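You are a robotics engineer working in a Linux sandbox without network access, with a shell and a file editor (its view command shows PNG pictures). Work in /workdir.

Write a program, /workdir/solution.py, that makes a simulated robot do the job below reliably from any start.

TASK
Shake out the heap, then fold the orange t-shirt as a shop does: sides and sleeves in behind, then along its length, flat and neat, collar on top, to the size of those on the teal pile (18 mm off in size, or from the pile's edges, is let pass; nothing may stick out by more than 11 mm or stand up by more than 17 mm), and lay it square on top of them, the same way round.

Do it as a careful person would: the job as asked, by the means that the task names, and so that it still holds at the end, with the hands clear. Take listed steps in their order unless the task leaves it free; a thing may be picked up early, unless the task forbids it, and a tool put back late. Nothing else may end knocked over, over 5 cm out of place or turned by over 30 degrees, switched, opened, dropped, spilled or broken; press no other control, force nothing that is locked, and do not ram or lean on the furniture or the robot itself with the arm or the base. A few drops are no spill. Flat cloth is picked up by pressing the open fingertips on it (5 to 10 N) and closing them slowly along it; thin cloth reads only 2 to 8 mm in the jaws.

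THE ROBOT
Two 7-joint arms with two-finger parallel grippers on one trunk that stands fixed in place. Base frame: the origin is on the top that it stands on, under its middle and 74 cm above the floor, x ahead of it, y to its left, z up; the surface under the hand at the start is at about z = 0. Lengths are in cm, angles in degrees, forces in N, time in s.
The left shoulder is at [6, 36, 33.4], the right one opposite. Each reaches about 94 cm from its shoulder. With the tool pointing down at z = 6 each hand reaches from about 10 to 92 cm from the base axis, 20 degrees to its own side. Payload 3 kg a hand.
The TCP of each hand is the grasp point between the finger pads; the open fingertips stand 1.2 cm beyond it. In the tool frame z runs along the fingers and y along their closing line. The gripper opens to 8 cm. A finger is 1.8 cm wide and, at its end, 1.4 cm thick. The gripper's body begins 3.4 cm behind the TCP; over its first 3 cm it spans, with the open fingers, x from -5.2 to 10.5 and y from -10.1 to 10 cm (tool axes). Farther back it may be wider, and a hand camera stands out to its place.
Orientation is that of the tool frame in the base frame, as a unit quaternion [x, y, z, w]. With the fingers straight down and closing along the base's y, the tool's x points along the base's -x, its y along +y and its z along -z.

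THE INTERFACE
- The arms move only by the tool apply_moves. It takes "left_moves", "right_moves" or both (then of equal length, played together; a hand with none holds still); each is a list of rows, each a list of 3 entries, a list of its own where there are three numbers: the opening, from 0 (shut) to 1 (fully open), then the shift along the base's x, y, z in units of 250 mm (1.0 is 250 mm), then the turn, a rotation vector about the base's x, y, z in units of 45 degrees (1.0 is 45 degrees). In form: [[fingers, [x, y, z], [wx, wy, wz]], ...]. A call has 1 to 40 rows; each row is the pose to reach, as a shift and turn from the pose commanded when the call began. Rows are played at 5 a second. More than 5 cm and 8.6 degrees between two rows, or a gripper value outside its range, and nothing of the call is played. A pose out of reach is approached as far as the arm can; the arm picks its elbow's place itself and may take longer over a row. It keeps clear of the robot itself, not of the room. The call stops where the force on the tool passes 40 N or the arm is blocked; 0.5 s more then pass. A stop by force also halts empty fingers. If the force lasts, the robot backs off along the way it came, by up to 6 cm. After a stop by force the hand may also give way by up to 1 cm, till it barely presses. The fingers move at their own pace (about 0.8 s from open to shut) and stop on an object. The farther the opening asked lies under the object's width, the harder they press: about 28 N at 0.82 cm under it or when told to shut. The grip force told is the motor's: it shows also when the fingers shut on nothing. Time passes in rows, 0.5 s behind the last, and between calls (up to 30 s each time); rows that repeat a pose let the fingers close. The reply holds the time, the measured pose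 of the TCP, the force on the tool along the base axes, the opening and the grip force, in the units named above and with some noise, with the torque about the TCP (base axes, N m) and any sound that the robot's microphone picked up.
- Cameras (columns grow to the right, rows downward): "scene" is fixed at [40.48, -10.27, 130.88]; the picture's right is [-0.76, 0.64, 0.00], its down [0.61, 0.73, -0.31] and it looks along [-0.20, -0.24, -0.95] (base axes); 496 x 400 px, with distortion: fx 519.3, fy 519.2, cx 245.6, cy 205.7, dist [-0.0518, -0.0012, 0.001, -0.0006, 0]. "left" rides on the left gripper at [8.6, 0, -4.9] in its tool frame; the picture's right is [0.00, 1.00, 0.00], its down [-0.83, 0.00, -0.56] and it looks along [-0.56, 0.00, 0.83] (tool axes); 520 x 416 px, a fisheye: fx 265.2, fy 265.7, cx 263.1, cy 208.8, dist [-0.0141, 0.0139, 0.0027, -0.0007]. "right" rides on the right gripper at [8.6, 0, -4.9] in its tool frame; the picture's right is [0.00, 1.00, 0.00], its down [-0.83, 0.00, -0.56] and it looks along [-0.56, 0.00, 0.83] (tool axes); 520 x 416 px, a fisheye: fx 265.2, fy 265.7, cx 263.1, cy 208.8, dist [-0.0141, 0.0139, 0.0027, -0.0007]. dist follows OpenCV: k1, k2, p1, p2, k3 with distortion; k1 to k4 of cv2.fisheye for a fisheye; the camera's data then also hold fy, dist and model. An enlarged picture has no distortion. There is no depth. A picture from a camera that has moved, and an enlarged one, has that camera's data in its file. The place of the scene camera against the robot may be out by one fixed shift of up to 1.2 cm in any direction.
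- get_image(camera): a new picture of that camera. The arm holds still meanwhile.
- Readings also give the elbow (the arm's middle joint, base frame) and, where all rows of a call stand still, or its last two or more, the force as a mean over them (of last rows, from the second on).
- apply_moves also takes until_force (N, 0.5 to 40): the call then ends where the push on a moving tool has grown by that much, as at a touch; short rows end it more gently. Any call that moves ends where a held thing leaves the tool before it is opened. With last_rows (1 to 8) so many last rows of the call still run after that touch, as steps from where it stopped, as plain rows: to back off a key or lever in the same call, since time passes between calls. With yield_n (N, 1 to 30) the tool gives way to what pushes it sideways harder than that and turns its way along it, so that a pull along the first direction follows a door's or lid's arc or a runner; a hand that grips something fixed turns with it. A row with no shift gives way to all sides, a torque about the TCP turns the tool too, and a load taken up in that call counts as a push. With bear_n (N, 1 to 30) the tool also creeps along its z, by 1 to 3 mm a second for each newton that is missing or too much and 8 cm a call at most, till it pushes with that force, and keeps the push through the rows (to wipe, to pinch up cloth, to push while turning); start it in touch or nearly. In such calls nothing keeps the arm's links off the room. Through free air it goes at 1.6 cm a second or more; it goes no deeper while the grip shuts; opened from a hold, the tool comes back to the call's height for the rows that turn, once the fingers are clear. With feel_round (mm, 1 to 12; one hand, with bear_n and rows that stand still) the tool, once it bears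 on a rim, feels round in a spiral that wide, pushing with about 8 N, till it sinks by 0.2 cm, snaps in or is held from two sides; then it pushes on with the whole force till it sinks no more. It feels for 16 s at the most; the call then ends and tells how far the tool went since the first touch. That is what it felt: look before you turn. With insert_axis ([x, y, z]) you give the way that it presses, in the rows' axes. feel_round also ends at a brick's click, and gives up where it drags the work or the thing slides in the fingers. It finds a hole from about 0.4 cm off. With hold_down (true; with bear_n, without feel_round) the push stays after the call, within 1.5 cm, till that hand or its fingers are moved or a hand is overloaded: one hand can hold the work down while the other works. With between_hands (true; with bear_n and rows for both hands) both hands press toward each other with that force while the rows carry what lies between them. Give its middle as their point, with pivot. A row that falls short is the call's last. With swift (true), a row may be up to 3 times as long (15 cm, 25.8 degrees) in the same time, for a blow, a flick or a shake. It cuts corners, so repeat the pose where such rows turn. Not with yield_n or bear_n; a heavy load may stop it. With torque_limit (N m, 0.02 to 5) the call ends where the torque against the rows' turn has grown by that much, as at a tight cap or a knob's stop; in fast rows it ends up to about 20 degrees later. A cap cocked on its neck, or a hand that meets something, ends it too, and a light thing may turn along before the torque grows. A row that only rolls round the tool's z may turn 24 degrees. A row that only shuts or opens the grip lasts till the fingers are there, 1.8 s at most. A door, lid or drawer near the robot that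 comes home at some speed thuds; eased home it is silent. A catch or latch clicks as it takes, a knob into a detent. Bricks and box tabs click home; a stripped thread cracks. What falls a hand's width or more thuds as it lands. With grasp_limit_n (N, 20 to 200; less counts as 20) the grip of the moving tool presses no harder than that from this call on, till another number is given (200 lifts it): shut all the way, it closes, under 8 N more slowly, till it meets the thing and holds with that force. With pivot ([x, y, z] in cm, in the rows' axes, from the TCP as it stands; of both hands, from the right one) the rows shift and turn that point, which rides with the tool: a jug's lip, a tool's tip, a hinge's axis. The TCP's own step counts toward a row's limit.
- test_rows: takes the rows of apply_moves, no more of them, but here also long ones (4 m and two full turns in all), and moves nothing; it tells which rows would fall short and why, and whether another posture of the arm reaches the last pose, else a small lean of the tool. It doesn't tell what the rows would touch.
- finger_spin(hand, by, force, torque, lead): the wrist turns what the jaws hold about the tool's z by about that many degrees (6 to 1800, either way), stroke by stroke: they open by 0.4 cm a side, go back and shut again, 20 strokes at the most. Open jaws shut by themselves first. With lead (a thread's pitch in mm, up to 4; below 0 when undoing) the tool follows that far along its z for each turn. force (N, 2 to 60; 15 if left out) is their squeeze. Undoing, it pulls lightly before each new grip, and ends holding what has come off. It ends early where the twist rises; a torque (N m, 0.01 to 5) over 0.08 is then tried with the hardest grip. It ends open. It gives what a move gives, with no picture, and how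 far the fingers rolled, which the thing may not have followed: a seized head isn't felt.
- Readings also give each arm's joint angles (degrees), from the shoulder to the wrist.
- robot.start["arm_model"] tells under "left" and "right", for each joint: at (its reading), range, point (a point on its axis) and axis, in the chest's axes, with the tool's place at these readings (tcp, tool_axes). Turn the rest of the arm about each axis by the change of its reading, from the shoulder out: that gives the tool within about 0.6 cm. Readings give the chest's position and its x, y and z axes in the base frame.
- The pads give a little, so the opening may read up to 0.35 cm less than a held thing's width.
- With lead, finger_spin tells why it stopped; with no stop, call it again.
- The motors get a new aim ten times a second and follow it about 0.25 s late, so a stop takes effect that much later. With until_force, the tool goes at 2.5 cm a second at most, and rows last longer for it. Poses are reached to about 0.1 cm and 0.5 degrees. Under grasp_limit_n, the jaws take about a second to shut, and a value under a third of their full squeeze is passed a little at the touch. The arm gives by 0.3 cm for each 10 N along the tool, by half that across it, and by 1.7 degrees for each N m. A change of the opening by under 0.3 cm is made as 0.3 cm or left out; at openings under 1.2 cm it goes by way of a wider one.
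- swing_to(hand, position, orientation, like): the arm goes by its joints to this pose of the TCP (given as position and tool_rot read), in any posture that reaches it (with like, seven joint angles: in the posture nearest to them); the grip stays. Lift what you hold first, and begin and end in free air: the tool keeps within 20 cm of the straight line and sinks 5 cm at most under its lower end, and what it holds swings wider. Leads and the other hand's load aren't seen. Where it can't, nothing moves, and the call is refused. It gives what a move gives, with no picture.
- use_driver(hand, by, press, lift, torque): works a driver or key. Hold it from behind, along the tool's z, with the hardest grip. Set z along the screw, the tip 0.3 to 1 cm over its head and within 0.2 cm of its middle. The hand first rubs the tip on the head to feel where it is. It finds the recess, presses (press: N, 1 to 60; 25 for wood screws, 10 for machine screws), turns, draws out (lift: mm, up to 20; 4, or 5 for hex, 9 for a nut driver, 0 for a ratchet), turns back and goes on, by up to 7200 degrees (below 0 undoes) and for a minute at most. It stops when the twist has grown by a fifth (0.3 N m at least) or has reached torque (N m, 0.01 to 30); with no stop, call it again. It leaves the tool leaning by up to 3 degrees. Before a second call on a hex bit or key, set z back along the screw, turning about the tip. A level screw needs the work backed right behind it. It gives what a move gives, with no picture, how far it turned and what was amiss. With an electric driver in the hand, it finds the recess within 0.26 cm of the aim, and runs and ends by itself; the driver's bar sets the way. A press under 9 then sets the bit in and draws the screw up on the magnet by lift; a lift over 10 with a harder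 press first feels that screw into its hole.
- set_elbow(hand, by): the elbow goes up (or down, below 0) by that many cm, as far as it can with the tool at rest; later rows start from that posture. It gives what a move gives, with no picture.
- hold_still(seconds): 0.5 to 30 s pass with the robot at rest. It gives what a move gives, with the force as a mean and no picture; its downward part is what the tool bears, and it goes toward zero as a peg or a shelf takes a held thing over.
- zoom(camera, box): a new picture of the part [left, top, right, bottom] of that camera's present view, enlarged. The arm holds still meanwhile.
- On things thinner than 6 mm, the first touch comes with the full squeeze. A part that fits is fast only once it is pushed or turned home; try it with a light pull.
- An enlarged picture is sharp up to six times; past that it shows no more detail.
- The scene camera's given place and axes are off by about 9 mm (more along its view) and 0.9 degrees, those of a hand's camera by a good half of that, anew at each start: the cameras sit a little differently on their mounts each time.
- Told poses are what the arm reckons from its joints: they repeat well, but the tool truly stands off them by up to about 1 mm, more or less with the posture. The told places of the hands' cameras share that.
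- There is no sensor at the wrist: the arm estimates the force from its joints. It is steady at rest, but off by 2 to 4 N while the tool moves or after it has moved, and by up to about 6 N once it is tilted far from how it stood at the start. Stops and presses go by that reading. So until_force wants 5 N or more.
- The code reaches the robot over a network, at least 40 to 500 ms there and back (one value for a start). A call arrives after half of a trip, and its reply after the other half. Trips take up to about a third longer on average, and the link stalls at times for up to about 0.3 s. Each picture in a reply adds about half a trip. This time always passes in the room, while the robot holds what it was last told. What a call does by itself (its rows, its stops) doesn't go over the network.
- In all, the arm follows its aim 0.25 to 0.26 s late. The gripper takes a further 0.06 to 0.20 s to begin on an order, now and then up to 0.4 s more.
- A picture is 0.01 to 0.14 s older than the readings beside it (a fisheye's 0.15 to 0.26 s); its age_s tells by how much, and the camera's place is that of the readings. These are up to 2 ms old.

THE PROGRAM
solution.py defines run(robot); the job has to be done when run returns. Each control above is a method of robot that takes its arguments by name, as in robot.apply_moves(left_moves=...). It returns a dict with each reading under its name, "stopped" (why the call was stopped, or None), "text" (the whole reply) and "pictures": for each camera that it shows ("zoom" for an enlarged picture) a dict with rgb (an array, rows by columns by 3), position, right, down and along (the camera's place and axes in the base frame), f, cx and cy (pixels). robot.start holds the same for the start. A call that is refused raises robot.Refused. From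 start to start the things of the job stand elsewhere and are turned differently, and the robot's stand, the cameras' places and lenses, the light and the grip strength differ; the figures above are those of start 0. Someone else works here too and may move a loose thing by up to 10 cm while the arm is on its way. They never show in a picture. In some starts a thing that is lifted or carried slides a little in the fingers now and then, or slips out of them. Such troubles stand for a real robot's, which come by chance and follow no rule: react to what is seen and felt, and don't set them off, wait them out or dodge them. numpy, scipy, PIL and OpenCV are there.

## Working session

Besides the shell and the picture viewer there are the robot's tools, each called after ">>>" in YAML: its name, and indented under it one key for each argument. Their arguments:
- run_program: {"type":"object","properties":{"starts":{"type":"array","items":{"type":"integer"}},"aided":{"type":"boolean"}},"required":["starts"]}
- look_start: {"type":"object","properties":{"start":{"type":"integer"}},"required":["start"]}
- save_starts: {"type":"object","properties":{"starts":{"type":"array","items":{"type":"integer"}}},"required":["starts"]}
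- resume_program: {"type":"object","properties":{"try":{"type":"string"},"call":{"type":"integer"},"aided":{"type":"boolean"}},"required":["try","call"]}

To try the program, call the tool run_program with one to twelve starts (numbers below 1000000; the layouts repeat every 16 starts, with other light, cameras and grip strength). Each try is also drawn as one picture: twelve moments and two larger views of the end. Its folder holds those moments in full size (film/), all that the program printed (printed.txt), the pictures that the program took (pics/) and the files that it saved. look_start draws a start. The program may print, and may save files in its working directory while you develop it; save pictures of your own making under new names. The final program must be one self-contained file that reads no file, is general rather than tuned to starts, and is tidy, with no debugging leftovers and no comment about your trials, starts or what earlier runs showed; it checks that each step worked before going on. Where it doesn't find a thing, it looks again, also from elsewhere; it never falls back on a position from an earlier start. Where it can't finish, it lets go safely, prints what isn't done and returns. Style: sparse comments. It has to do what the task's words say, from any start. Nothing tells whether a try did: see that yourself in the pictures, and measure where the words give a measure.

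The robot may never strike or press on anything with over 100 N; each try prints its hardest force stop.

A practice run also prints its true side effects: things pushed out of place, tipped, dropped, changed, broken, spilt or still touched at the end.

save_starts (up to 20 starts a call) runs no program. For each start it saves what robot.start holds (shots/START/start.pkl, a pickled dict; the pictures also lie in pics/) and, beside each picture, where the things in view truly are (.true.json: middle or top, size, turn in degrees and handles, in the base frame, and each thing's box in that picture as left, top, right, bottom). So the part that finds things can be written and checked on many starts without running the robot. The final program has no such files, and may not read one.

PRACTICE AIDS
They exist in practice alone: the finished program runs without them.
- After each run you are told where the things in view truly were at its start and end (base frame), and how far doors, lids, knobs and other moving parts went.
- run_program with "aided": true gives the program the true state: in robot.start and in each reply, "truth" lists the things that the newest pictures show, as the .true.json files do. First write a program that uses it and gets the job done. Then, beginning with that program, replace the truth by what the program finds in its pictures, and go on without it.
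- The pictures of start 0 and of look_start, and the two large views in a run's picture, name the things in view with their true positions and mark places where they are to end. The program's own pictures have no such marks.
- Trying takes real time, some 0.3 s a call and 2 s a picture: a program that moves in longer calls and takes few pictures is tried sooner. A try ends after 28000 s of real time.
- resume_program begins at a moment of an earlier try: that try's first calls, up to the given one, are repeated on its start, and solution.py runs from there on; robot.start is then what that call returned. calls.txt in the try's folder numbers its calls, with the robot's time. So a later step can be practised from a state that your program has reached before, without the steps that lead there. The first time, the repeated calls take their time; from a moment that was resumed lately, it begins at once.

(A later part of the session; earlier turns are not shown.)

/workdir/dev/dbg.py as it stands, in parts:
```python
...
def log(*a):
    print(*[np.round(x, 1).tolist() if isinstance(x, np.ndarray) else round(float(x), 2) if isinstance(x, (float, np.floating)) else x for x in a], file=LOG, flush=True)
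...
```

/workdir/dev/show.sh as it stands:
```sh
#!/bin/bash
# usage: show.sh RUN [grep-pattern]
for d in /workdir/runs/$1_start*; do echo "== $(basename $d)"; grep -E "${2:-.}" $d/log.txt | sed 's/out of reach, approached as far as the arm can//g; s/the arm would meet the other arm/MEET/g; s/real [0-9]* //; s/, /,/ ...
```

```bash
cd /workdir; dev/show.sh 051 'MOVE|^lie|half folded|far half|FACE|strip|bundle|REDO|RESULT|setback' 150 | head -300
```

```text
== 051_start55
MOVE spread 8.2
lie [9.3,30.7,189.6,1.0,-0.0,-2.2,6.1] miss 0.1
MOVE lay_across 76.9
lie [39.3,30.6,339.0,1.0,-0.0,-93.4,-15.3] miss 0.11
MOVE spread 123.1
setback a place was out of reach
lie [38.5,26.9,8.4,1.0,0.0,89.2,-16.2] miss 0.09
MOVE spread 137.9
setback a place was out of reach
lie [39.4,30.6,338.7,1.0,-0.0,-93.7,-15.4] miss 0.11
MOVE spread 162.4
setback a place was out of reach
lie [38.3,26.7,8.1,1.0,0.0,89.3,-16.1] miss 0.08
MOVE spread 176.9
setback a place was out of reach
lie [39.4,30.6,339.0,1.0,-0.0,-93.7,-15.3] miss 0.11
MOVE spread 197.6
setback a place was out of reach
lie [38.5,27.0,8.2,1.0,0.0,89.2,-16.3] miss 0.09
MOVE spread 211.7
setback a place was out of reach
lie [38.5,26.9,8.4,1.0,0.0,89.3,-16.1] miss 0.08
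MOVE spread 234.3
setback a place was out of reach
lie [39.3,30.6,338.7,1.0,-0.0,-93.7,-15.4] miss 0.11
MOVE spread 255.6
setback a place was out of reach
REDO ['the shirt would not lie flat']
lie [39.2,30.6,339.2,1.0,0.0,-93.7,-15.4] miss 0.11
MOVE spread 277.2
setback a place was out of reach
lie [38.5,26.9,8.3,1.0,0.0,89.2,-16.2] miss 0.09
MOVE spread 291.8
setback a place was out of reach
lie [39.4,30.6,338.7,1.0,0.0,-93.6,-15.4] miss 0.11
MOVE spread 313.3
setback a place was out of reach
lie [38.5,26.9,8.4,1.0,0.0,89.2,-16.2] miss 0.08
MOVE spread 328.6
setback a place was out of reach
lie [39.4,30.6,338.8,1.0,0.0,-93.2,-15.3] miss 0.11
MOVE spread 350.7
setback a place was out of reach
lie [38.5,27.0,8.1,1.0,0.0,89.2,-16.2] miss 0.08
MOVE spread 366.2
setback a place was out of reach
lie [39.3,30.6,338.8,1.0,0.0,-93.6,-15.4] miss 0.11
MOVE spread 386.6
setback a place was out of reach
lie [39.3,30.6,338.8,1.0,0.0,-93.6,-15.4] miss 0.11
MOVE spread 403.5
setback a place was out of reach
lie [38.5,26.8,8.3,1.0,0.0,89.3,-16.2] miss 0.08
MOVE spread 418.4
setback a place was out of reach
lie [39.4,30.6,338.8,1.0,0.0,-93.6,-15.4] miss 0.11
MOVE spread 440.1
setback a place was out of reach
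RESULT ['the shirt would not lie flat'] 458.9
== 051_start56
MOVE spread 8.6
lie [25.3,34.2,135.2,1.0,0.0,-1.1,-8.4] miss 0.04
MOVE lay_open 86.8
far half [30.1,37.1,88.2,1.0,0.0] miss 0.02
FACE 1.0 true True
MOVE flip 126.5
half folded [25.7,36.8,89.4,1.0,-0.0,-3.3,-9.7] miss 17 fold at [10.3,8.9] gaps [0.1,0.1,0.3]
strip 20.43 19.76 length 49.53 heading 87.32 ends [25.2,12.5] [27.5,62.0] bulge 0.37
REDO ['stopped in row 3 (left hand): the arm was blocked (arm near the other arm); the commanded pose is now the measured one']
MOVE spread 262.6
lie [19.6,10.9,131.5,1.0,-0.0,-8.6,-2.2] miss 0.22
MOVE spread 325.7
lie [21.5,35.0,135.9,1.0,0.0,-0.2,-5.6] miss 0.04
MOVE spread 398.6
lie [15.5,36.9,126.8,1.0,0.0,-3.8,-0.1] miss 0.07
MOVE lay_open 478.9
far half [18.6,31.5,115.8,1.0,0.0] miss 0.29
lie [38.8,39.4,115.4,1.0,0.0,-116.2,-1.0] miss 0.18
MOVE spread 534.0
lie [10.9,34.4,117.7,1.0,0.0,-2.4,5.2] miss 0.05
MOVE lay_open 615.9
far half [28.8,37.0,84.5,1.0,-0.0] miss 0.03
FACE 1.0 true True
MOVE flip 659.8
half folded [25.6,36.6,86.6,1.0,0.0,-5.3,-9.4] miss 21 fold at [10.2,8.5] gaps [0.1,0.1,0.1]
strip 20.6 20.6 length 48.74 heading 84.29 ends [24.3,12.7] [29.2,61.2] bulge 0.22
bundle 21.09 21.42 22.88 97.97 [40.7,8.2] usual [0.2,10.7,22.2,10.6] most [0.6,10.9,23.0,10.9]
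RESULT [] 902.3
== 051_start58
MOVE spread 7.8
lie [23.1,31.8,133.1,1.0,0.0,-6.5,-5.9] miss 0.06
MOVE lay_open 78.9
far half [28.3,36.8,91.8,1.0,0.0] miss 0.02
FACE 1.0 true True
MOVE flip 119.5
half folded [25.9,36.7,86.8,1.0,0.0,-5.4,-9.9] miss 14 fold at [10.8,9.0] gaps [0.1,0.1,0.0]
strip 19.7 19.7 length 49.59 heading 84.29 ends [23.6,12.7] [28.6,62.1] bulge 0.36
bundle 20.36 19.52 23.36 94.11 [37.2,5.2] usual [0.1,9.9,22.9,9.9] most [0.2,10.4,23.5,10.4]
REDO ['a part sticks out']
MOVE spread 325.8
setback stopped in row 27 (right hand): the held thing left the tool; the commanded pose is now the measured one
lie [17.2,38.6,97.1,1.0,0.0,-1.2,-1.7] miss 0.08
MOVE lay_across 393.1
lie [38.5,27.9,103.7,1.0,-0.0,-118.4,-9.1] miss 0.14
MOVE spread 443.2
lie [17.2,35.2,124.0,1.0,-0.0,-4.3,-1.4] miss 0.07
MOVE spread 503.4
lie [21.4,32.3,125.0,1.0,-0.0,-3.3,-5.5] miss 0.07
MOVE lay_across 569.1
lie [42.3,19.2,90.4,1.0,0.0,-84.1,-2.8] miss 0.06
MOVE spread 627.8
lie [19.4,38.0,52.4,1.0,0.0,-7.9,-3.8] miss 0.05
MOVE lay_open 697.8
far half [30.0,38.0,83.8,1.0,-0.0] miss 0.02
FACE 1.0 true True
MOVE flip 741.1
half folded [26.9,36.8,86.9,1.0,-0.0,-6.0,-10.4] miss 19 fold at [11.2,9.5] gaps [0.3,0.1,0.1]
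strip 21.01 20.13 length 49.4 heading 84.33 ends [24.6,12.9] [29.5,62.1] bulge 0.4
bundle 21.1 20.75 23.86 94.47 [37.6,4.0] usual [0.1,10.5,23.1,10.5] most [0.2,10.6,24.0,10.8]
RESULT [] 931.0
== 051_start59
MOVE spread 8.0
lie [24.7,31.1,128.7,1.0,0.0,-5.5,-8.5] miss 0.06
MOVE lay_open 69.1
far half [28.5,36.7,85.3,1.0,0.0] miss 0.01
FACE 1.0 true True
MOVE flip 104.6
half folded [25.3,37.7,83.8,1.0,-0.0,-6.5,-9.6] miss 19 fold at [9.5,9.6] gaps [0.1,0.1,0.1]
strip 20.31 19.45 length 49.39 heading 83.72 ends [23.3,13.6] [28.7,62.6] bulge 0.16
bundle 21.77 19.33 23.58 92.6 [37.6,9.3] usual [0.1,10.3,22.8,10.1] most [0.2,10.8,23.7,11.0]
RESULT [] 296.0
== 051_start60
MOVE spread 10.7
lie [23.4,33.9,128.8,1.0,0.0,-9.9,-6.8] miss 0.07
MOVE lay_open 90.5
far half [29.1,35.1,91.2,1.0,0.0] miss 0.04
FACE 1.0 true True
MOVE flip 133.2
half folded [25.6,36.7,89.6,1.0,0.0,-5.2,-9.6] miss 17 fold at [11.6,7.4] gaps [0.3,0.1,0.1]
far half [25.6,36.6,89.8,1.0,0.0] miss 0.02
MOVE lay_open 176.4
far half [31.4,38.3,88.1,1.0,0.0] miss 0.01
FACE 1.0 true True
MOVE flip 221.7
half folded [26.0,37.0,86.2,1.0,-0.0,-5.5,-10.1] miss 14 fold at [10.5,9.7] gaps [0.1,0.1,0.1]
strip 20.56 19.65 length 49.72 heading 84.89 ends [24.0,13.1] [28.5,62.6] bulge 0.14
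bundle 20.5 19.76 23.62 94.29 [37.9,4.4] usual [0.1,10.1,23.3,10.0] most [0.2,10.5,23.7,10.6]
REDO ['a place was out of reach']
MOVE spread 413.0
lie [13.5,35.7,113.0,1.0,0.0,-7.2,3.1] miss 0.04
MOVE lay_across 491.6
lie [14.8,34.6,267.0,1.0,-0.0,-3.1,-0.0] miss 0.36
MOVE spread 544.9
lie [12.4,30.7,119.6,1.0,-0.0,-3.5,3.3] miss 0.04
MOVE lay_across 625.3
lie [15.9,38.4,266.9,1.0,0.0,-3.1,-0.0] miss 0.3
MOVE spread 670.9
lie [13.1,29.9,115.6,1.0,0.0,-6.0,3.3] miss 0.06
MOVE lay_across 742.7
lie [16.7,32.5,264.2,1.0,-0.0,-5.8,-0.0] miss 0.33
MOVE spread 792.5
lie [12.2,37.3,110.7,1.0,-0.0,-7.2,4.1] miss 0.04
MOVE lay_open 877.9
far half [30.6,39.8,86.5,1.0,-0.0] miss 0.02
FACE 1.0 true True
MOVE flip 926.4
half folded [25.5,36.9,86.9,1.0,-0.0,-5.7,-9.7] miss 15 fold at [10.7,8.6] gaps [0.1,0.1,0.0]
strip 20.04 19.88 length 49.69 heading 84.4 ends [23.8,12.9] [28.7,62.4] bulge 0.26
bundle 20.56 19.89 23.8 94.37 [38.7,4.8] usual [0.2,10.1,23.1,10.1] most [0.4,10.4,23.9,10.7]
RESULT ['a place was out of reach'] 1107.9
== 051_start61
MOVE spread 9.9
setback the cloth slipped from the fingers
MOVE spread 85.0
lie [12.8,32.9,119.2,1.0,0.0,-5.6,2.4] miss 0.09
MOVE lay_open 164.2
far half [35.1,32.0,90.2,1.0,-0.0] miss 0.28
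lie [13.4,30.7,204.6,1.0,-0.0,8.0,6.5] miss 0.13
MOVE spread 210.1
lie [10.9,32.3,112.6,1.0,-0.0,-4.8,4.4] miss 0.03
MOVE lay_open 279.0
far half [31.4,38.6,92.9,1.0,0.0] miss 0.02
FACE 1.0 true True
MOVE flip 321.2
half folded [25.9,37.6,87.6,1.0,0.0,-4.9,-9.7] miss 21 fold at [11.1,8.2] gaps [0.1,0.1,0.6]
strip 20.67 19.99 length 49.47 heading 85.27 ends [24.7,13.4] [28.7,62.7] bulge 0.42
bundle 22.04 20.87 24.3 93.72 [37.7,4.0] usual [0.1,10.8,23.5,10.7] most [0.3,11.0,24.4,11.1]
RESULT ['a place was out of reach'] 520.1
== 051_start62
MOVE spread 8.0
lie [24.8,30.6,130.1,1.0,0.0,-4.3,-8.0] miss 0.06
MOVE lay_open 69.1
far half [31.5,37.8,95.3,1.0,0.0] miss 0.02
FACE 1.0 true True
MOVE flip 111.6
half folded [27.1,36.6,88.4,1.0,-0.0,-3.9,-11.2] miss 11 fold at [12.1,10.2] gaps [0.1,0.1,0.1]
far half [27.1,36.7,88.1,1.0,0.0] miss 0.01
MOVE lay_open 154.0
far half [30.2,37.0,84.8,1.0,0.0] miss 0.01
FACE 1.0 true True
MOVE flip 188.0
half folded [26.0,37.1,86.2,1.0,-0.0,-4.8,-9.8] miss 13 fold at [10.0,9.6] gaps [0.1,0.1,0.1]
strip 19.52 19.34 length 49.61 heading 84.98 ends [24.1,13.1] [28.4,62.5] bulge 0.35
bundle 20.34 19.63 23.59 98.11 [40.5,5.0] usual [0.1,10.0,23.0,10.0] most [0.4,10.2,23.7,10.2]
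RESULT [] 374.6
== 051_start63
MOVE spread 10.3
lie [24.2,30.3,132.6,1.0,0.0,-1.7,-8.3] miss 0.05
MOVE lay_open 86.5
far half [30.6,36.6,87.3,1.0,-0.0] miss 0.01
FACE 1.0 true True
MOVE flip 131.5
half folded [25.6,37.0,85.8,1.0,-0.0,-5.4,-10.0] miss 18 fold at [10.3,9.6] gaps [0.1,0.1,0.1]
strip 20.11 19.03 length 49.55 heading 85.0 ends [23.6,12.9] [27.9,62.3] bulge 0.32
bundle 19.98 19.42 24.13 94.88 [38.4,4.5] usual [0.2,9.8,23.1,9.8] most [0.5,10.1,24.2,10.1]
RESULT [] 337.1
== 051_start64
MOVE spread 9.7
lie [22.4,34.9,132.4,1.0,0.0,-9.2,-6.4] miss 0.05
MOVE lay_open 80.1
far half [29.6,33.8,89.7,1.0,-0.0] miss 0.13
MOVE lay_open 131.7
far half [35.2,37.3,85.3,1.0,0.0] miss 0.0
FACE 0.33 true False
MOVE lay_open 171.5
far half [28.1,38.8,84.0,1.0,-0.0] miss 0.05
FACE 1.0 true True
MOVE flip 217.1
half folded [24.4,39.4,85.1,1.0,-0.0,-3.5,-8.9] miss 39 fold at [8.1,9.9] gaps [0.6,0.0,0.4]
strip 22.19 17.56 length 48.82 heading 85.91 ends [24.2,15.3] [27.7,64.0] bulge 0.55
REDO ['the sides did not fold in evenly']
lie [33.5,40.3,261.6,1.0,-0.0,176.8,-2.4] miss 0.09
MOVE spread 303.5
lie [15.2,36.7,93.8,1.0,0.0,-6.0,0.7] miss 0.13
MOVE spread 375.2
lie [12.9,34.7,234.3,1.0,-0.0,-5.4,2.9] miss 0.11
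MOVE spread 448.2
setback stopped in row 17 (right hand): the force on the tool passed its limit at 40 N (the readings are from after the stop) (hand on the other arm);
MOVE spread 480.4
setback stopped in row 9 (right hand): the held thing left the tool; the commanded pose is now the measured one
MOVE spread 542.7
lie [25.3,33.7,134.2,1.0,0.0,-27.1,-5.2] miss 0.15
MOVE spread 610.7
lie [23.6,38.1,131.4,1.0,-0.0,-7.9,-8.3] miss 0.04
MOVE lay_open 683.9
far half [29.5,36.5,88.1,1.0,0.0] miss 0.02
FACE 0.29 true False
MOVE lay_open 737.3
far half [30.6,38.8,88.9,1.0,-0.0] miss 0.02
FACE 1.0 true True
MOVE flip 777.8
half folded [27.2,38.8,83.1,1.0,0.0,-5.0,-10.5] miss 36 fold at [9.9,11.1] gaps [0.7,0.1,0.5]
strip 21.35 19.64 length 48.42 heading 85.44 ends [25.4,14.8] [29.2,63.1] bulge 0.67
bundle 20.69 21.04 22.98 100.36 [38.2,4.6] usual [0.1,10.4,22.2,10.5] most [0.9,11.0,23.1,11.1]
RESULT [] 1043.7
== 051_start65
MOVE spread 8.2
lie [22.9,32.4,132.0,1.0,0.0,-7.5,-5.8] miss 0.08
MOVE lay_open 70.8
far half [29.2,36.2,87.0,1.0,0.0] miss 0.02
FACE 1.0 true True
MOVE flip 109.9
half folded [26.1,37.2,85.5,1.0,-0.0,-5.8,-9.6] miss 18 fold at [10.0,9.1] gaps [0.1,0.1,0.1]
strip 20.35 20.23 length 49.61 heading 83.93 ends [24.5,13.2] [29.8,62.5] bulge 0.65
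bundle 21.66 20.08 24.21 94.29 [37.6,7.8] usual [0.1,10.3,22.9,10.3] most [0.2,10.8,24.3,10.9]
RESULT [] 299.3
== 051_start66
MOVE spread 9.4
lie [22.6,35.9,134.6,1.0,0.0,-7.5,-5.9] miss 0.05
MOVE lay_open 84.4
far half [29.0,35.8,99.3,1.0,0.0] miss 0.08
FACE 0.97 true True
MOVE flip 129.1
half folded [27.5,37.6,88.1,1.0,-0.0,-6.2,-10.5] miss 17 fold at [12.1,8.8] gaps [0.3,0.3,1.0]
far half [27.6,37.7,88.1,1.0,0.0] miss 0.02
MOVE lay_open 175.9
far half [31.4,36.5,88.5,1.0,0.0] miss 0.01
FACE 1.0 true True
MOVE flip 221.7
half folded [27.2,37.1,86.3,1.0,-0.0,-6.1,-10.8] miss 11 fold at [11.5,9.9] gaps [0.1,0.0,0.1]
strip 20.92 20.67 length 49.57 heading 84.12 ends [24.6,13.3] [29.7,62.6] bulge 0.15
bundle 22.37 20.19 23.62 94.19 [37.9,6.4] usual [0.1,10.5,22.4,10.5] most [0.3,11.2,23.7,11.2]
RESULT [] 418.4
== 051_start73
MOVE spread 9.4
lie [24.2,29.0,133.2,1.0,0.0,-3.3,-7.6] miss 0.06
MOVE lay_open 79.7
far half [28.6,36.4,89.6,1.0,0.0] miss 0.01
FACE 1.0 true True
MOVE flip 121.2
half folded [24.8,37.2,90.5,1.0,-0.0,-3.5,-8.9] miss 13 fold at [10.0,7.7] gaps [0.1,0.1,0.3]
far half [24.9,37.4,90.0,1.0,-0.0] miss 0.02
MOVE lay_open 167.7
far half [27.9,36.5,89.4,1.0,-0.0] miss 0.01
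FACE 1.0 true True
MOVE flip 209.5
half folded [24.6,36.6,88.8,1.0,-0.0,-4.8,-8.7] miss 23 fold at [9.6,7.7] gaps [0.1,0.1,0.6]
MOVE spread 252.8
lie [14.2,34.9,261.2,1.0,-0.0,-2.8,2.3] miss 0.08
```

```bash
cd /workdir; ls runs | sed 's/_start.*//' | sort | uniq -c | tail -22 | tr '\n' ' '; echo; cat > dev/trans.py <<'E'
import sys,glob,re
for pat in sys.argv[1:]:
  for d in sorted(glob.glob('/workdir/runs/'+pat)):
    try: L=open(d+'/log.txt').read().split('\n')
    except: continue
    out=[]
    for l in L:
        if l.startswith('lie '):
            q=eval(l[4:l.index(']')+1]); out.append('(%d,%d,%d|%d,%d m%s)'%(q[0],q[1],q[2],q[5],q[6],l.split()[-1]))
        elif l.startswith('far half'): out.append('fh'+l.split()[-1])
        elif l.startswith('FACE'): out.append('F'+l.split()[1])
        elif l.startswith('two hands'): out.append('{'+''.join(re.findall(r'\[[-\d., ]+\]',l)[:2]).replace(' ','')+'}')
        elif l.startswith('MOVE'): out.append(l.split()[1].upper())
        elif l.startswith('spread from'): out.append(l.split()[2][0]+re.search(r'\[.*?\]',l).group(0).replace(' ',''))
        elif l.startswith('length'): out.append('L'+l.split()[1])
        elif l.startswith('taut'): out.append('T'+l.split()[1][:4])
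        elif l.startswith('setback'): out.append('!!')
        elif l.startswith('REDO'): out.append('\n    REDO')
        elif l.startswith('strip'): out.append('STRIP')
    if out: print(d.split('/')[-1], ' '.join(out))
E
python dev/trans.py '036*' '04[3-9]*' '05*' | cut -c1-900
```

```text
      1 030       1 031       1 032       1 033      12 034       1 035      12 036       1 037       1 038       1 039       1 040       1 041      12 042      12 043       4 044      12 045       1 046       1 047       1 048       4 049       4 050      12 051 
036_start0 SPREAD r[34.4,-40.3] L50.2 T48.2 (24,32,127|-8,-8 m0.06) {[-14.0,5.8][-16.0,46.8]} LAY_OPEN T42.7 fh0.02 F1.0 FLIP T45.8 fh0.12 LAY_OPEN T42.8 fh0.12 LAY_OPEN T32.6
036_start1 SPREAD r[34.6,-40.3] L50.2 T44.2 (14,34,81|-8,0 m0.34) SPREAD r[12.3,13.5] L59.4 T54.0 (23,34,142|0,-7 m0.06) SPREAD r[29.4,12.8] L57.0 T48.0 (11,32,135|1,1 m0.07) SPREAD l[41.4,39.4] L50.8 !!
036_start10 SPREAD r[34.6,-40.2] L50.2 T46.2 (24,30,130|-6,-8 m0.06) {[-14.0,5.8][-16.0,46.8]} LAY_OPEN T45.3 fh0.02 F1.0 FLIP T45.6 STRIP
036_start12 SPREAD r[34.0,-39.9] L53.0 T49.0 (22,31,134|-2,-6 m0.05) {[-14.0,5.8][-16.0,46.8]} LAY_OPEN T42.9 fh0.03 F1.0 FLIP T46.5 STRIP
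036_start13 SPREAD r[34.8,-40.0] L53.4 T49.4 (24,33,134|-4,-7 m0.05) {[-14.0,5.8][-16.0,46.8]} LAY_OPEN T41.4 fh0.02 F1.0 FLIP T44.6 fh0.11 LAY_OPEN T43.0 fh0.1 LAY_OPEN T43.4
036_start15 SPREAD r[34.4,-40.1] L50.6 T48.6 (22,31,134|-4,-6 m0.06) {[-14.0,5.8][-16.0,46.8]} LAY_OPEN T39.5 fh0.03 F1.0 FLIP T44.3 STRIP
036_start3 SPREAD r[34.1,-40.5] L45.2 T47.2 (11,29,190|-6,6 m0.14) SPREAD r[16.2,10.1] L47.2 T47.2 (20,31,130|-6,-3 m0.05) {[-14.0,5.8][-16.0,46.8]} LAY_OPEN T42.2 fh0.04 F1.0 FLIP T44.0
036_start4 SPREAD r[34.4,-40.0] L50.0 T48.0 (24,31,131|-3,-7 m0.05) {[-14.0,5.8][-16.0,46.8]} LAY_OPEN T43.2 fh0.02 F1.0 FLIP T45.0 STRIP
036_start5 SPREAD r[34.8,-40.0] L51.2 T47.2 (23,30,131|-3,-7 m0.05) {[-14.0,5.8][-16.0,46.8]} LAY_OPEN T45.9 fh0.07 F0.99 FLIP T43.6 STRIP
036_start6 SPREAD r[34.6,-40.4] L51.6 T53.6 (24,34,134|-1,-7 m0.04) {[-14.0,5.8][-16.0,46.8]} LAY_OPEN T39.8 fh0.01 F1.0 FLIP T44.9 fh0.09 LAY_OPEN T43.2 fh0.08 F1.0 FLIP T44.1
036_start8 SPREAD r[34.8,-40.3] L52.0 T48.0 (22,33,138|-3,-5 m0.05) {[-14.0,5.8][-16.0,46.8]} LAY_OPEN T39.4 fh0.06 F1.0 FLIP T41.1 STRIP
036_start9 SPREAD r[34.6,-40.3] L53.4 T51.4 (25,36,128|-7,-8 m0.05) {[-14.0,5.8][-16.0,46.8]} LAY_OPEN T41.0 fh0.01 F1.0 FLIP T46.2 fh0.09 LAY_OPEN T43.4 fh0.1 LAY_OPEN T44.6
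043_start32 SPREAD r[34.8,-40.1] L50.4 T48.4 (27,34,129|-3,-10 m0.06) {[-14.0,5.8][-16.0,46.8]} LAY_OPEN T42.8 fh0.03 F1.0 FLIP T45.3 STRIP
043_start33 SPREAD r[34.6,-40.1] L51.0 T49.0 (23,29,133|-3,-7 m0.07) {[-14.0,5.8][-16.0,46.8]} LAY_OPEN T41.8 fh0.02 F1.0 FLIP T44.0 STRIP
043_start34 SPREAD r[34.6,-40.1] L49.8 T47.8 (23,29,132|-2,-7 m0.06) {[-14.0,5.8][-16.0,46.8]} LAY_OPEN T44.9 fh0.02 F1.0 FLIP T44.1 STRIP
043_start35 SPREAD r[34.4,-39.9] L50.0 T46.0 (24,30,132|-2,-7 m0.08) {[-14.0,5.8][-16.0,46.8]} LAY_OPEN T40.9 fh0.02 F1.0 FLIP T45.5 STRIP
043_start36 SPREAD r[34.6,-39.9] L51.2 T51.2 (23,32,133|-3,-6 m0.05) {[-14.0,5.8][-16.0,46.8]} LAY_OPEN T43.2 fh0.06 F0.79 FLIP T44.5 STRIP
043_start37 SPREAD r[34.4,-40.4] L50.6 T48.6 (23,31,132|-3,-6 m0.06) {[-14.0,5.8][-16.0,46.8]} LAY_OPEN T44.7 fh0.03 F1.0 FLIP !! (28,36,88|2,-12 m0.03) {[-14.0,5.8][-16.0,46.8]} LAY_OPEN T44.3 fh0.02 F0.28 LAY_OPEN T44.7
043_start38 SPREAD r[34.6,-39.9] L51.4 T47.4 (22,30,134|-4,-6 m0.07) {[-14.0,5.8][-16.0,46.8]} LAY_OPEN T41.2 fh0.03 F0.97 FLIP T44.7 STRIP
043_start39 SPREAD r[34.4,-39.9] L49.4 T45.4 (25,29,130|-1,-9 m0.05) {[-14.0,5.8][-16.0,46.8]} LAY_OPEN T40.7 fh0.01 F1.0 FLIP !! (29,35,84|0,-12 m0.02) {[-14.0,5.8][-16.0,46.8]} LAY_OPEN T45.2 fh0.02 F0.3 LAY_OPEN T44.4
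043_start40 SPREAD r[34.6,-40.0] L50.2 T48.2 (23,30,130|-2,-8 m0.05) {[-14.0,5.8][-16.0,46.8]} LAY_OPEN T43.2 fh0.02 F1.0 FLIP T42.9 STRIP
043_start41 SPREAD r[34.4,-40.2] L51.6 T47.6 (22,31,132|-3,-6 m0.06) {[-14.0,5.8][-16.0,46.8]} LAY_OPEN T44.1 fh0.01 F1.0 FLIP T45.2 STRIP
043_start42 SPREAD r[34.6,-39.9] L50.8 T46.8 (24,30,131|-3,-8 m0.05) {[-14.0,5.8][-16.0,46.8]} LAY_OPEN T40.6 fh0.02 F1.0 FLIP T44.4 STRIP
043_start47 SPREAD r[34.4,-39.8] L51.8 T47.8 (23,31,133|-5,-7 m0.05) {[-14.0,5.8][-16.0,46.8]} LAY_OPEN T44.4 fh0.02 F1.0 FLIP T44.3 STRIP
044_start15 SPREAD r[29.1,-73.9] L53 T51.0 (25,33,129|-10,-7 m0.0) {[-14.0,5.8][-16.0,46.8]} LAY_OPEN T39.9 fh0.0 FLIP T40.3 STRIP
044_start3 SPREAD r[29.1,-73.9] L53 T51.0 (25,33,129|-10,-7 m0.0) {[-14.0,5.8][-16.0,46.8]} LAY_OPEN T39.9 fh0.0 FLIP T40.5 STRIP
044_start6 SPREAD r[29.1,-73.9] L53 T51.0 (25,33,129|-10,-7 m0.0) {[-14.0,5.8][-16.0,46.8]} LAY_OPEN T39.9 fh0.0 FLIP T40.3 STRIP
044_start9 SPREAD r[29.1,-73.9] L53 T51.0 (25,33,129|-10,-7 m0.0) {[-14.0,5.8][-16.0,46.8]} LAY_OPEN T39.9 fh0.0 FLIP T40.3 STRIP r[16.0,-2.0] L53 T51.0
045_start43 SPREAD r[34.6,-40.4] L53.8 T49.8 (34,33,0|83,-16 m0.11) SPREAD r[46.7,16.2] L53.2 T51.2 (14,38,92|2,0 m0.22) SPREAD r[13.7,12.4] L52.8 T48.8 (15,34,88|-1,0 m0.29) SPREAD r[13.0,8.0] !! (15,34,88|-1,0 m0.29) SPREAD r[13.0,7.9] !! (15,33,91|1,0 m0.27) SPREAD r[12.8,7.8] !! (15,34,88|-1,0 m0.28) SPREAD r[12.8,7.8] !! (15,33,91|1,0 m0.27) SPREAD r[12.8,7.8] !! (15,33,88|-1,0 m0.29) SPREAD r[12.8,7.8] !! (14,34,91|1,0 m0.27) SPREAD r[12.8,7.8] !!
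045_start44 SPREAD r[34.8,-40.3] L52.8 T48.8 (22,32,138|-2,-6 m0.06) {[-14.0,5.8][-16.0,46.8]} LAY_OPEN T43.2 fh0.01 F1.0 FLIP T44.9 STRIP
045_start45 SPREAD r[34.4,-39.8] L50.8 T46.8 (24,30,132|-3,-7 m0.06) {[-14.0,5.8][-16.0,46.8]} LAY_OPEN T42.8 fh0.01 F1.0 FLIP T44.1 STRIP r[27.8,-5.4] L51.0 T49.0
045_start46 SPREAD r[34.4,-39.7] L49.8 T47.8 (25,31,127|-7,-8 m0.06) {[-14.0,5.8][-16.0,46.8]} LAY_OPEN T42.7 fh0.02 F1.0 FLIP T44.3 STRIP
045_start48 SPREAD r[34.6,-40.1] L50.2 T48.2 (24,31,127|-7,-8 m0.06) {[-14.0,5.8][-16.0,46.8]} LAY_OPEN T43.4 fh0.02 F1.0 FLIP T43.7 fh0.03 LAY_OPEN T44.1 fh0.02 F1.0 FLIP T44.9 fh0.04 LAY_OPEN T43.5 fh0.04 F1.0 FLIP T46.4 fh0.05 LAY_OPEN T43.6 fh0.05 F0.99 FLIP T44.2 STRIP
045_start49 SPREAD r[34.6,-40.1] L50.0 T48.0 (23,29,133|-2,-7 m0.06) {[-14.0,5.8][-16.0,46.8]} LAY_OPEN T46.0 fh0.04 F1.0 FLIP T44.8 STRIP
045_start50 SPREAD r[34.4,-40.0] L49.6 T47.6 (24,31,129|-4,-8 m0.05) {[-14.0,5.8][-16.0,46.8]} LAY_OPEN T45.1 fh0.02 F1.0 FLIP T44.5 STRIP r[19.2,0.0] L52.6 T50.6
045_start51 SPREAD r[34.4,-40.3] L49.6 T47.6 (25,31,127|-6,-8 m0.06) {[-14.0,5.8][-16.0,46.8]} LAY_OPEN T43.5 fh0.01 F1.0 FLIP T44.3 STRIP 
    REDO SPREAD r[26.4,-8.0] L28.4 T34.0 (39,32,72|-132,3 m0.34) SPREAD r[16.4,9.0] L49.4 T45.4 (14,30,112|-6,2 m0.09) {[-14.0,5.8][-16.0,46.8]} LAY_OPEN T42.4 fh0.3 (34,35,106|-163,0 m0.37) SPREAD r[39.6,16.3] L51.2 T47.2
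045_start52 SPREAD r[34.8,-40.1] L52.8 T48.8 (22,31,136|-3,-6 m0.05) {[-14.0,5.8][-16.0,46.8]} LAY_OPEN T41.4 fh0.03 F1.0 FLIP T43.3 fh0.02 LAY_OPEN T42.9 fh0.01 F1.0 FLIP T43.4 fh0.02 LAY_OPEN T45.6 fh0.01 F1.0 FLIP T43.3 STRIP
045_start53 SPREAD r[34.3,-40.6] L49.6 T49.6 (24,32,128|-6,-8 m0.07) {[-14.0,5.8][-16.0,46.8]} LAY_OPEN T43.4 fh0.01 F1.0 FLIP T44.3 fh0.01 LAY_OPEN T44.5 fh0.01 F1.0 FLIP T44.7 fh0.05 LAY_OPEN T43.4 fh0.03 F1.0 FLIP T44.4 STRIP
045_start54 SPREAD r[34.3,-40.3] L49.6 T47.6 (24,31,128|-6,-8 m0.06) {[-14.0,5.8][-16.0,46.8]} LAY_OPEN T45.6 fh0.01 F1.0 FLIP T44.8 STRIP
045_start57 SPREAD r[34.6,-39.9] L51.0 T47.0 (23,31,132|-3,-7 m0.06) {[-14.0,5.8][-16.0,46.8]} LAY_OPEN T45.9 fh0.04 F0.67 FLIP T45.3 fh0.02 LAY_OPEN T44.3 fh0.03 F1.0 FLIP T44.7 fh0.02 LAY_OPEN T42.8 fh0.01 F1.0 FLIP T45.3 STRIP
051_start55 SPREAD r[34.6,-39.5] L51.8 T49.8 (9,30,189|-2,6 m0.1) {[25.5,12.2][-16.0,46.8]} LAY_ACROSS T44.8 (39,30,339|-93,-15 m0.11) SPREAD r[17.8,26.6] !! (38,26,8|89,-16 m0.09) SPREAD r[19.0,35.2] !! (39,30,338|-93,-15 m0.11) SPREAD r[18.0,27.0] !! (38,26,8|89,-16 m0.08) SPREAD r[18.8,34.8] !! (39,30,339|-93,-15 m0.11) SPREAD r[17.8,26.4] !! (38,27,8|89,-16 m0.09) SPREAD r[19.0,35.4] !! (38,26,8|89,-16 m0.08) SPREAD r[19.0,35.2] !! (39,30,338|-93,-15 m0.11) SPREAD r[17.8,26.4] !! 
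    REDO (39,30,339|-93,-15 m0.11) SPREAD r[17.8,26.6] !! (38,26,8|89,-16 m0.09) SPREAD r[18.8,34.6] !! (39,30,338|-93,-15 m0.11) SPREAD r[17.8,26.4] !! (38,26,8|89,-16 m0.08) SPREAD r[18.8,34.6] !! (39,30,338|-93,-15 m0.11) SPREAD r[17.8,26.4] !! (38,27,8|89,-16 m0.08) SPREAD r[19.0,35.4] !! (39,30,338|-93,-15 m0.11) SPREAD r[17.8,26.4] !! (39,30,338|-93,-15 m0.11) SPREAD r[17.8,26.4] !! (38,26,8|89,-16 m0.08) SPREAD r[18.8,34.6] !! (39,30,338|-93,-15 m0.11) SPREAD r[18.0,27.0] !!
051_start56 SPREAD r[34.8,-40.2] L53.2 T53.2 (25,34,135|-1,-8 m0.04) {[-11.5,4.1][-16.0,46.8]} LAY_OPEN T42.4 fh0.02 F1.0 FLIP T44.9 STRIP 
    REDO SPREAD r[47.5,9.0] L35.2 T34.0 (19,10,131|-8,-2 m0.22) SPREAD r[45.9,18.6] L57.6 T48.0 (21,35,135|0,-5 m0.04) SPREAD r[27.6,13.6] L55.4 T54.0 (15,36,126|-3,0 m0.07) {[-11.5,4.1][-16.0,46.8]} LAY_OPEN T44.7 fh0.29 (38,39,115|-116,-1 m0.18) SPREAD r[28.9,16.5] L52.6 T52.6 (10,34,117|-2,5 m0.05) {[11.5,4.1][16.0,46.8]} LAY_OPEN T45.8 fh0.03 F1.0 FLIP T44.0 STRIP
051_start58 SPREAD r[34.4,-39.9] L51.0 T49.0 (23,31,133|-6,-5 m0.06) {[-11.5,4.1][-16.0,46.8]} LAY_OPEN T44.0 fh0.02 F1.0 FLIP T44.3 STRIP 
    REDO SPREAD r[22.2,0.2] L53.0 T53.0 !! (17,38,97|-1,-1 m0.08) {[-25.5,12.2][16.0,46.8]} LAY_ACROSS T38.2 (38,27,103|-118,-9 m0.14) SPREAD l[37.2,40.6] L53.2 T49.2 (17,35,124|-4,-1 m0.07) SPREAD r[37.6,25.4] L55.8 T52.0 (21,32,125|-3,-5 m0.07) {[-11.5,4.1][16.0,46.8]} LAY_ACROSS T17.2 (42,19,90|-84,-2 m0.06) SPREAD r[17.6,7.4] L55.4 T56.0 (19,38,52|-7,-3 m0.05) {[-11.5,4.1][-16.0,46.8]} LAY_OPEN T46.8 fh0.02 F1.0 FLIP T44.8 STRIP
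051_start59 SPREAD r[34.4,-40.0] L49.6 T47.6 (24,31,128|-5,-8 m0.06) {[-11.5,4.1][-16.0,46.8]} LAY_OPEN T45.1 fh0.01 F1.0 FLIP T45.1 STRIP
051_start60 SPREAD r[34.6,-39.8] L51.8 T49.8 (23,33,128|-9,-6 m0.07) {[-11.5,4.1][-16.0,46.8]} LAY_OPEN T40.7 fh0.04 F1.0 FLIP T43.7 fh0.02 LAY_OPEN T46.3 fh0.01 F1.0 FLIP T43.7 STRIP 
    REDO SPREAD r[23.6,-5.8] L54.4 T52.0 (13,35,113|-7,3 m0.04) {[25.5,12.2][-16.0,46.8]} LAY_ACROSS T53.2 (14,34,267|-3,0 m0.36) SPREAD r[29.7,18.0] L52.4 T50.4 (12,30,119|-3,3 m0.04) {[25.5,12.2][-16.0,46.8]} LAY_ACROSS T56.0 (15,38,266|-3,0 m0.3) SPREAD r[32.2,20.4] L50.6 T46.6 (13,29,115|-6,3 m0.06) {[25.5,12.2][-16.0,46.8]} LAY_ACROSS T53.6 (16,32,264|-5,0 m0.33) SPREAD r[32.0,14.8] L54.8 T54.0 (12,37,110|-7,4 m0.04) {[11.5,4.1][16.0,46.8]} LAY_OPEN T46.1 fh0.02 F1.0 FLIP T43.3 STRIP
051_start61 SPREAD r[31.7,-51.4] L52.6 !! SPREAD r[37.5,26.6] L49.2 T49.2 (12,32,119|-5,2 m0.09) {[-11.5,4.1][-16.0,46.8]} LAY_OPEN T38.2 fh0.28 (13,30,204|8,6 m0.13) SPREAD r[44.2,15.7] L51.8 T49.8 (10,32,112|-4,4 m0.03) {[11.5,4.1][16.0,46.8]} LAY_OPEN T45.9 fh0.02 F1.0 FLIP T44.7 STRIP
051_start62 SPREAD r[34.4,-40.1] L51.2 T47.2 (24,30,130|-4,-8 m0.06) {[-11.5,4.1][-16.0,46.8]} LAY_OPEN T45.2 fh0.02 F1.0 FLIP T44.5 fh0.01 LAY_OPEN T44.8 fh0.01 F1.0 FLIP T43.7 STRIP
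051_start63 SPREAD r[34.5,-40.0] L50.8 T46.8 (24,30,132|-1,-8 m0.05) {[-11.5,4.1][-16.0,46.8]} LAY_OPEN T47.1 fh0.01 F1.0 FLIP T44.6 STRIP
051_start64 SPREAD r[34.8,-40.0] L51.4 T49.4 (22,34,132|-9,-6 m0.05) {[-11.5,4.1][-16.0,46.8]} LAY_OPEN T39.9 fh0.13 LAY_OPEN T37.1 fh0.0 F0.33 LAY_OPEN T47.2 fh0.05 F1.0 FLIP T46.1 STRIP 
    REDO (33,40,261|176,-2 m0.09) SPREAD l[23.4,18.2] L57.6 T56.0 (15,36,93|-6,0 m0.13) SPREAD r[40.5,26.0] L50.4 T46.4 (12,34,234|-5,2 m0.11) SPREAD r[35.0,42.6] !! SPREAD l[46.1,47.4] L36.4 !! SPREAD l[48.8,51.2] L36.4 T38.0 (25,33,134|-27,-5 m0.15) SPREAD r[44.2,19.1] L56.4 T54.0 (23,38,131|-7,-8 m0.04) {[-11.5,4.1][-16.0,46.8]} LAY_OPEN T45.5 fh0.02 F0.29 LAY_OPEN T46.1 fh0.02 F1.0 FLIP T45.9 STRIP
051_start65 SPREAD r[34.2,-39.7] L50.8 T48.8 (22,32,132|-7,-5 m0.08) {[-11.5,4.1][-16.0,46.8]} LAY_OPEN T45.9 fh0.02 F1.0 FLIP T44.7 STRIP
051_start66 SPREAD r[34.8,-39.7] L52.0 T50.0 (22,35,134|-7,-5 m0.05) {[-11.5,4.1][-16.0,46.8]} LAY_OPEN T40.4 fh0.08 F0.97 FLIP T44.1 fh0.02 LAY_OPEN T45.8 fh0.01 F1.0 FLIP T43.5 STRIP
051_start73 SPREAD r[34.2,-39.9] L50.4 T44.4 (24,29,133|-3,-7 m0.06) {[-11.5,4.1][-16.0,46.8]} LAY_OPEN T42.6 fh0.01 F1.0 FLIP T44.3 fh0.02 LAY_OPEN T44.0 fh0.01 F1.0 FLIP T45.1 SPREAD r[28.5,14.1] L55.8 T54.0 (14,34,261|-2,2 m0.08) SPREAD l[25.8,11.4] L58.8 T56.0 (15,40,226|-3,0 m0.12) SPREAD l[15.8,13.0] L53.4 T49.4 (13,32,132|-2,0 m0.25) SPREAD l[38.4,36.7] L58.8 T56.0 (24,33,219|-3,-7 m0.04) SPREAD r[47.0,36.8] !!
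```

```bash
cd /workdir; cat dev/looks.py dev/common.py dev/smoke.py dev/mkdry.sh dev/dry.py; ls runs/051_start60/pics | head -40; head -30 runs/051_start60/calls.txt | cut -c1-200; nproc
```

```text
import sys; sys.path.insert(0,'/workdir/dev')
from sheet import *
run=sys.argv[1]; starts=sys.argv[2].split(','); n=int(sys.argv[3]) if len(sys.argv)>3 else 6; last=len(sys.argv)>4
ims=[]; B=(10,60,0,68); res=0.27 if n>4 else 0.2
for s in starts:
    row=[]
    for p in sorted(glob.glob(f'/workdir/runs/{run}_start{s}/pics/*_left.png'))[1:]:
        pic=loadpic(p)
        if pic['position'][2]>45 and abs(pic['position'][1]-33)<3 and int(os.path.basename(p)[:3])>4:
            im=grid(ortho(pic,B,res,0.5),B,res)
            im=np.clip(im*(105/max(40,np.median(im[im>8]))*0.9),0,255).astype(np.uint8).copy()
            cv2.putText(im,s+':'+os.path.basename(p)[:3],(30,im.shape[0]-5),0,0.45,(255,255,255),1); row.append(im)
    row=row[-n:] if last else row[:n]
    ims+=row+[np.zeros((10,10,3),np.uint8)]*(n-len(row))
cv2.imwrite('/workdir/pics/a.png',tile(ims,n))

def shake(A, hands, amp=(0, 0, 6), n=2):
    amp = np.array(amp, float)
    A.play({h: [(A.pos[h] + amp * s, A.rot[h], 0) for s in [-1, 1] * n + [0]] for h in hands}, swift=True)

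def shot(A, h):
    r = A.robot.get_image(camera=h)
    A.truth = truth(r)
    return r["pictures"][h]

def flat_points(pic, wood, z=0.5):
    P = plane(BOX, RES, z)
    m = sample(pic, orange(pic, wood), P) > 0.15
    m = biggest(ndimage.binary_opening(m, iterations=2))
    return P[m][:, :2]

def hang_length(pic, wood, pos):
    v = unit((pos - pic["position"])[:2]); u = np.array([-v[1], v[0], 0])
    S, Z = np.meshgrid(np.arange(-25, 25, RES), np.arange(0, pos[2], RES))
    P = at(pos, 0) + S[..., None] * u + Z[..., None] * np.array([0, 0, 1])
    m = biggest(ndimage.binary_opening(sample(pic, orange(pic, wood), P) > 0.15, iterations=2))
    return pos[2] - Z[m].min()

import sys,os; sys.path.insert(0,'/workdir/dev'); os.makedirs('/tmp/w',exist_ok=True); os.chdir('/tmp/w')
import fake, numpy as np, viz
D='/workdir/runs/043_start32/pics/'
for k in map(int,sys.argv[1:] or [0]):
    ns={}; exec(open('/workdir/solution.py').read(),ns)
    ns['mount_error']=lambda *a: np.zeros(3)
    ns['layout']=lambda r:k; ns['LOG']=open('log.txt','w')
    r=fake.Fake(0); r.set_elbow=lambda **k: r.r
    def pic(camera):
        p=viz.loadpic(D+'134_left.png'); p['position']=p['position']+[0,(r.r['left_position'][1]%1)*0.01+1e-3*r.r['time_s'],0]
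        return dict(r.r,pictures={camera:p})
    def zoom(camera,box):
        p=viz.loadpic(D+'135_zoom.png'); p['position']=p['position']+[0,1e-4*r.r['time_s'],0]
        return {'pictures':{'zoom':p}}
    r.get_image=pic; r.zoom=zoom
    ns['run'](r); print(k,'time',round(r.r['time_s']))
cd /workdir/dev; (cat dry_head.py; sed 's/^    job = Job(robot)$/    job = Job(robot); pretend(job)/' main.py) > dry.py; ./build.sh dry.py
sed -i 's/((3.9, 0.5), /((3.9, -1), /; s/"left_opening"\] > 0.2:/"left_opening"] > -1:/' ../solution.py


def pretend(job):
    global View
    xy = plane(BOX, RES)[..., :2]
    def lie(q): return Lie(q).outside(xy.reshape(-1, 2)).reshape(xy.shape[:2]) < 0
    def rect(x0, x1, y0, y1): return (xy[..., 0] > x0) & (xy[..., 0] < x1) & (xy[..., 1] > y0) & (xy[..., 1] < y1)
    L = Lie([25, 33, 130, 1, 0]); a, b = L.unfolded([[27.3, 11.5], [-16.6, 47.4]]); n = across(unit(b - a)); n *= np.sign(n @ (L.origin - a))
    def stage(k):
        y = getattr(job, "pile_left", 0) + 4.5; yh = max(y + 18, 28)
        return dict(survey=lambda: rect(28, 40, -75, -65), spread=lambda: rect(33, 43, 18, 33), diag=lambda: lie([25, 33, 130, 1, 0, heading(n), (a - L.q[:2]) @ n]), lay_open=lambda: lie([31.5, 36, 88, 1, 0]),
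                    flip=lambda: lie([27.6, 36.5, 83, 1, 0, -7, -10.2]), fold_outer=lambda: lie([27.6, 36.5, 83, 1, 0, -7, -10.2]) & (Lie([27.6, 36.5, 83, 1, 0, -7, -10.2]).depth(xy) < 20.5),
                    fold_length=lambda: rect(27.5, 48.5, yh - 20, yh + 4), stack=lambda: np.all(np.abs((xy - job.centre) @ np.c_[job.along, across(job.along)]) < [12, 10.7], -1))[k]()
    cur = ["survey"]
    def wrap(name):
        f = getattr(job, name)
        def g(*a, **k):
            cur[0] = name; r = f(*a, **k)
            if name == "spread": cur[0] = "diag"
            return r
        g.__name__ = name
        setattr(job, name, g)
    for k in ("spread", "lay_open", "flip", "fold_outer", "fold_length", "stack"): wrap(k)
    Real = View
    class View(Real):
        def __init__(v, shots, z=0.4):
            Real.__init__(v, shots, z)
            top = (xy[..., 0] < 52.3) & (xy[..., 1] < 71) & (xy[..., 1] > -88)
            v.shirt = stage(cur[0]) & top; v.table = top & ~v.shirt & ~v.pile
    job.hem_half = lambda down: (np.array([37.3, max(job.pile_left + 22.5, 28) + 0.0]), down)
    job.lower_edges = {"left": (np.array([47.5, 20]), toward(90)), "right": (np.array([28., 20]), toward(90))}
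    job.side_edge = lambda h, p, d: p
    f = job.inspect
    count = [0]
    def inspect():
        flaws, xy, h = f(); count[0] += 1
        return [], xy, 7 + (count[0] < 2) * np.linalg.norm(xy - job.centre, axis=1) / 10
    job.inspect = inspect
    job.hang_length = lambda w: 53; job.face_up = lambda l: True
    job.holds = lambda h: job.arms.grip[h] == 0
    def pinch(hands, force): job.arms.play({h: [(job.arms.pos[h], job.arms.rot[h], 0)] for h in hands})
    job.arms.pinch = pinch
    t = job.tighten
    job.tighten = lambda most: t(most * 0.45)


def run(robot):
    job = Job(robot); pretend(job)
    try:
        undone = job.work()
    except (Setback, robot.Refused) as why:
        job.put_down()
        undone = [str(why)]
    except Exception:  #D
        import traceback  #D
        log(traceback.format_exc())  #D
        undone = ["CRASH"]  #D
    log("RESULT", undone, job.arms.last["time_s"])
    print("Not done: " + "; ".join(undone) if undone else "The shirt lies folded on the pile.")
000_left.json
000_left.png
000_right.json
000_right.png
000_scene.json
000_scene.png
002_left.json
002_left.png
003_right.json
003_right.png
006_left.json
006_left.png
007_right.json
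007_right.png
009_left.json
009_left.png
010_zoom.json
010_zoom.png
023_left.json
023_left.png
028_left.json
028_left.png
049_left.json
049_left.png
068_left.json
068_left.png
069_zoom.json
069_zoom.png
091_left.json
091_left.png
112_left.json
112_left.png
113_zoom.json
113_zoom.png
133_left.json
133_left.png
146_left.json
146_left.png
147_zoom.json
147_zoom.png
1 3.1 s apply_moves
2 3.5 s get_image
3 4.0 s get_image
4 6.5 s apply_moves
5 6.9 s get_image
6 7.5 s get_image
7 10.7 s apply_moves
8 11.2 s get_image
9 11.8 s zoom
10 16.8 s apply_moves
11 18.9 s apply_moves
12 26.7 s apply_moves
13 28.3 s apply_moves
14 31.7 s apply_moves
15 36.2 s apply_moves
16 39.5 s apply_moves
17 41.1 s hold_still
18 41.5 s get_image
19 46.0 s apply_moves
20 49.5 s apply_moves
21 49.8 s get_image
22 52.8 s apply_moves
23 59.6 s apply_moves
24 62.6 s apply_moves
25 64.9 s apply_moves
26 66.6 s apply_moves
27 68.2 s apply_moves
28 69.9 s apply_moves
29 71.5 s apply_moves
30 72.7 s apply_moves
2
```

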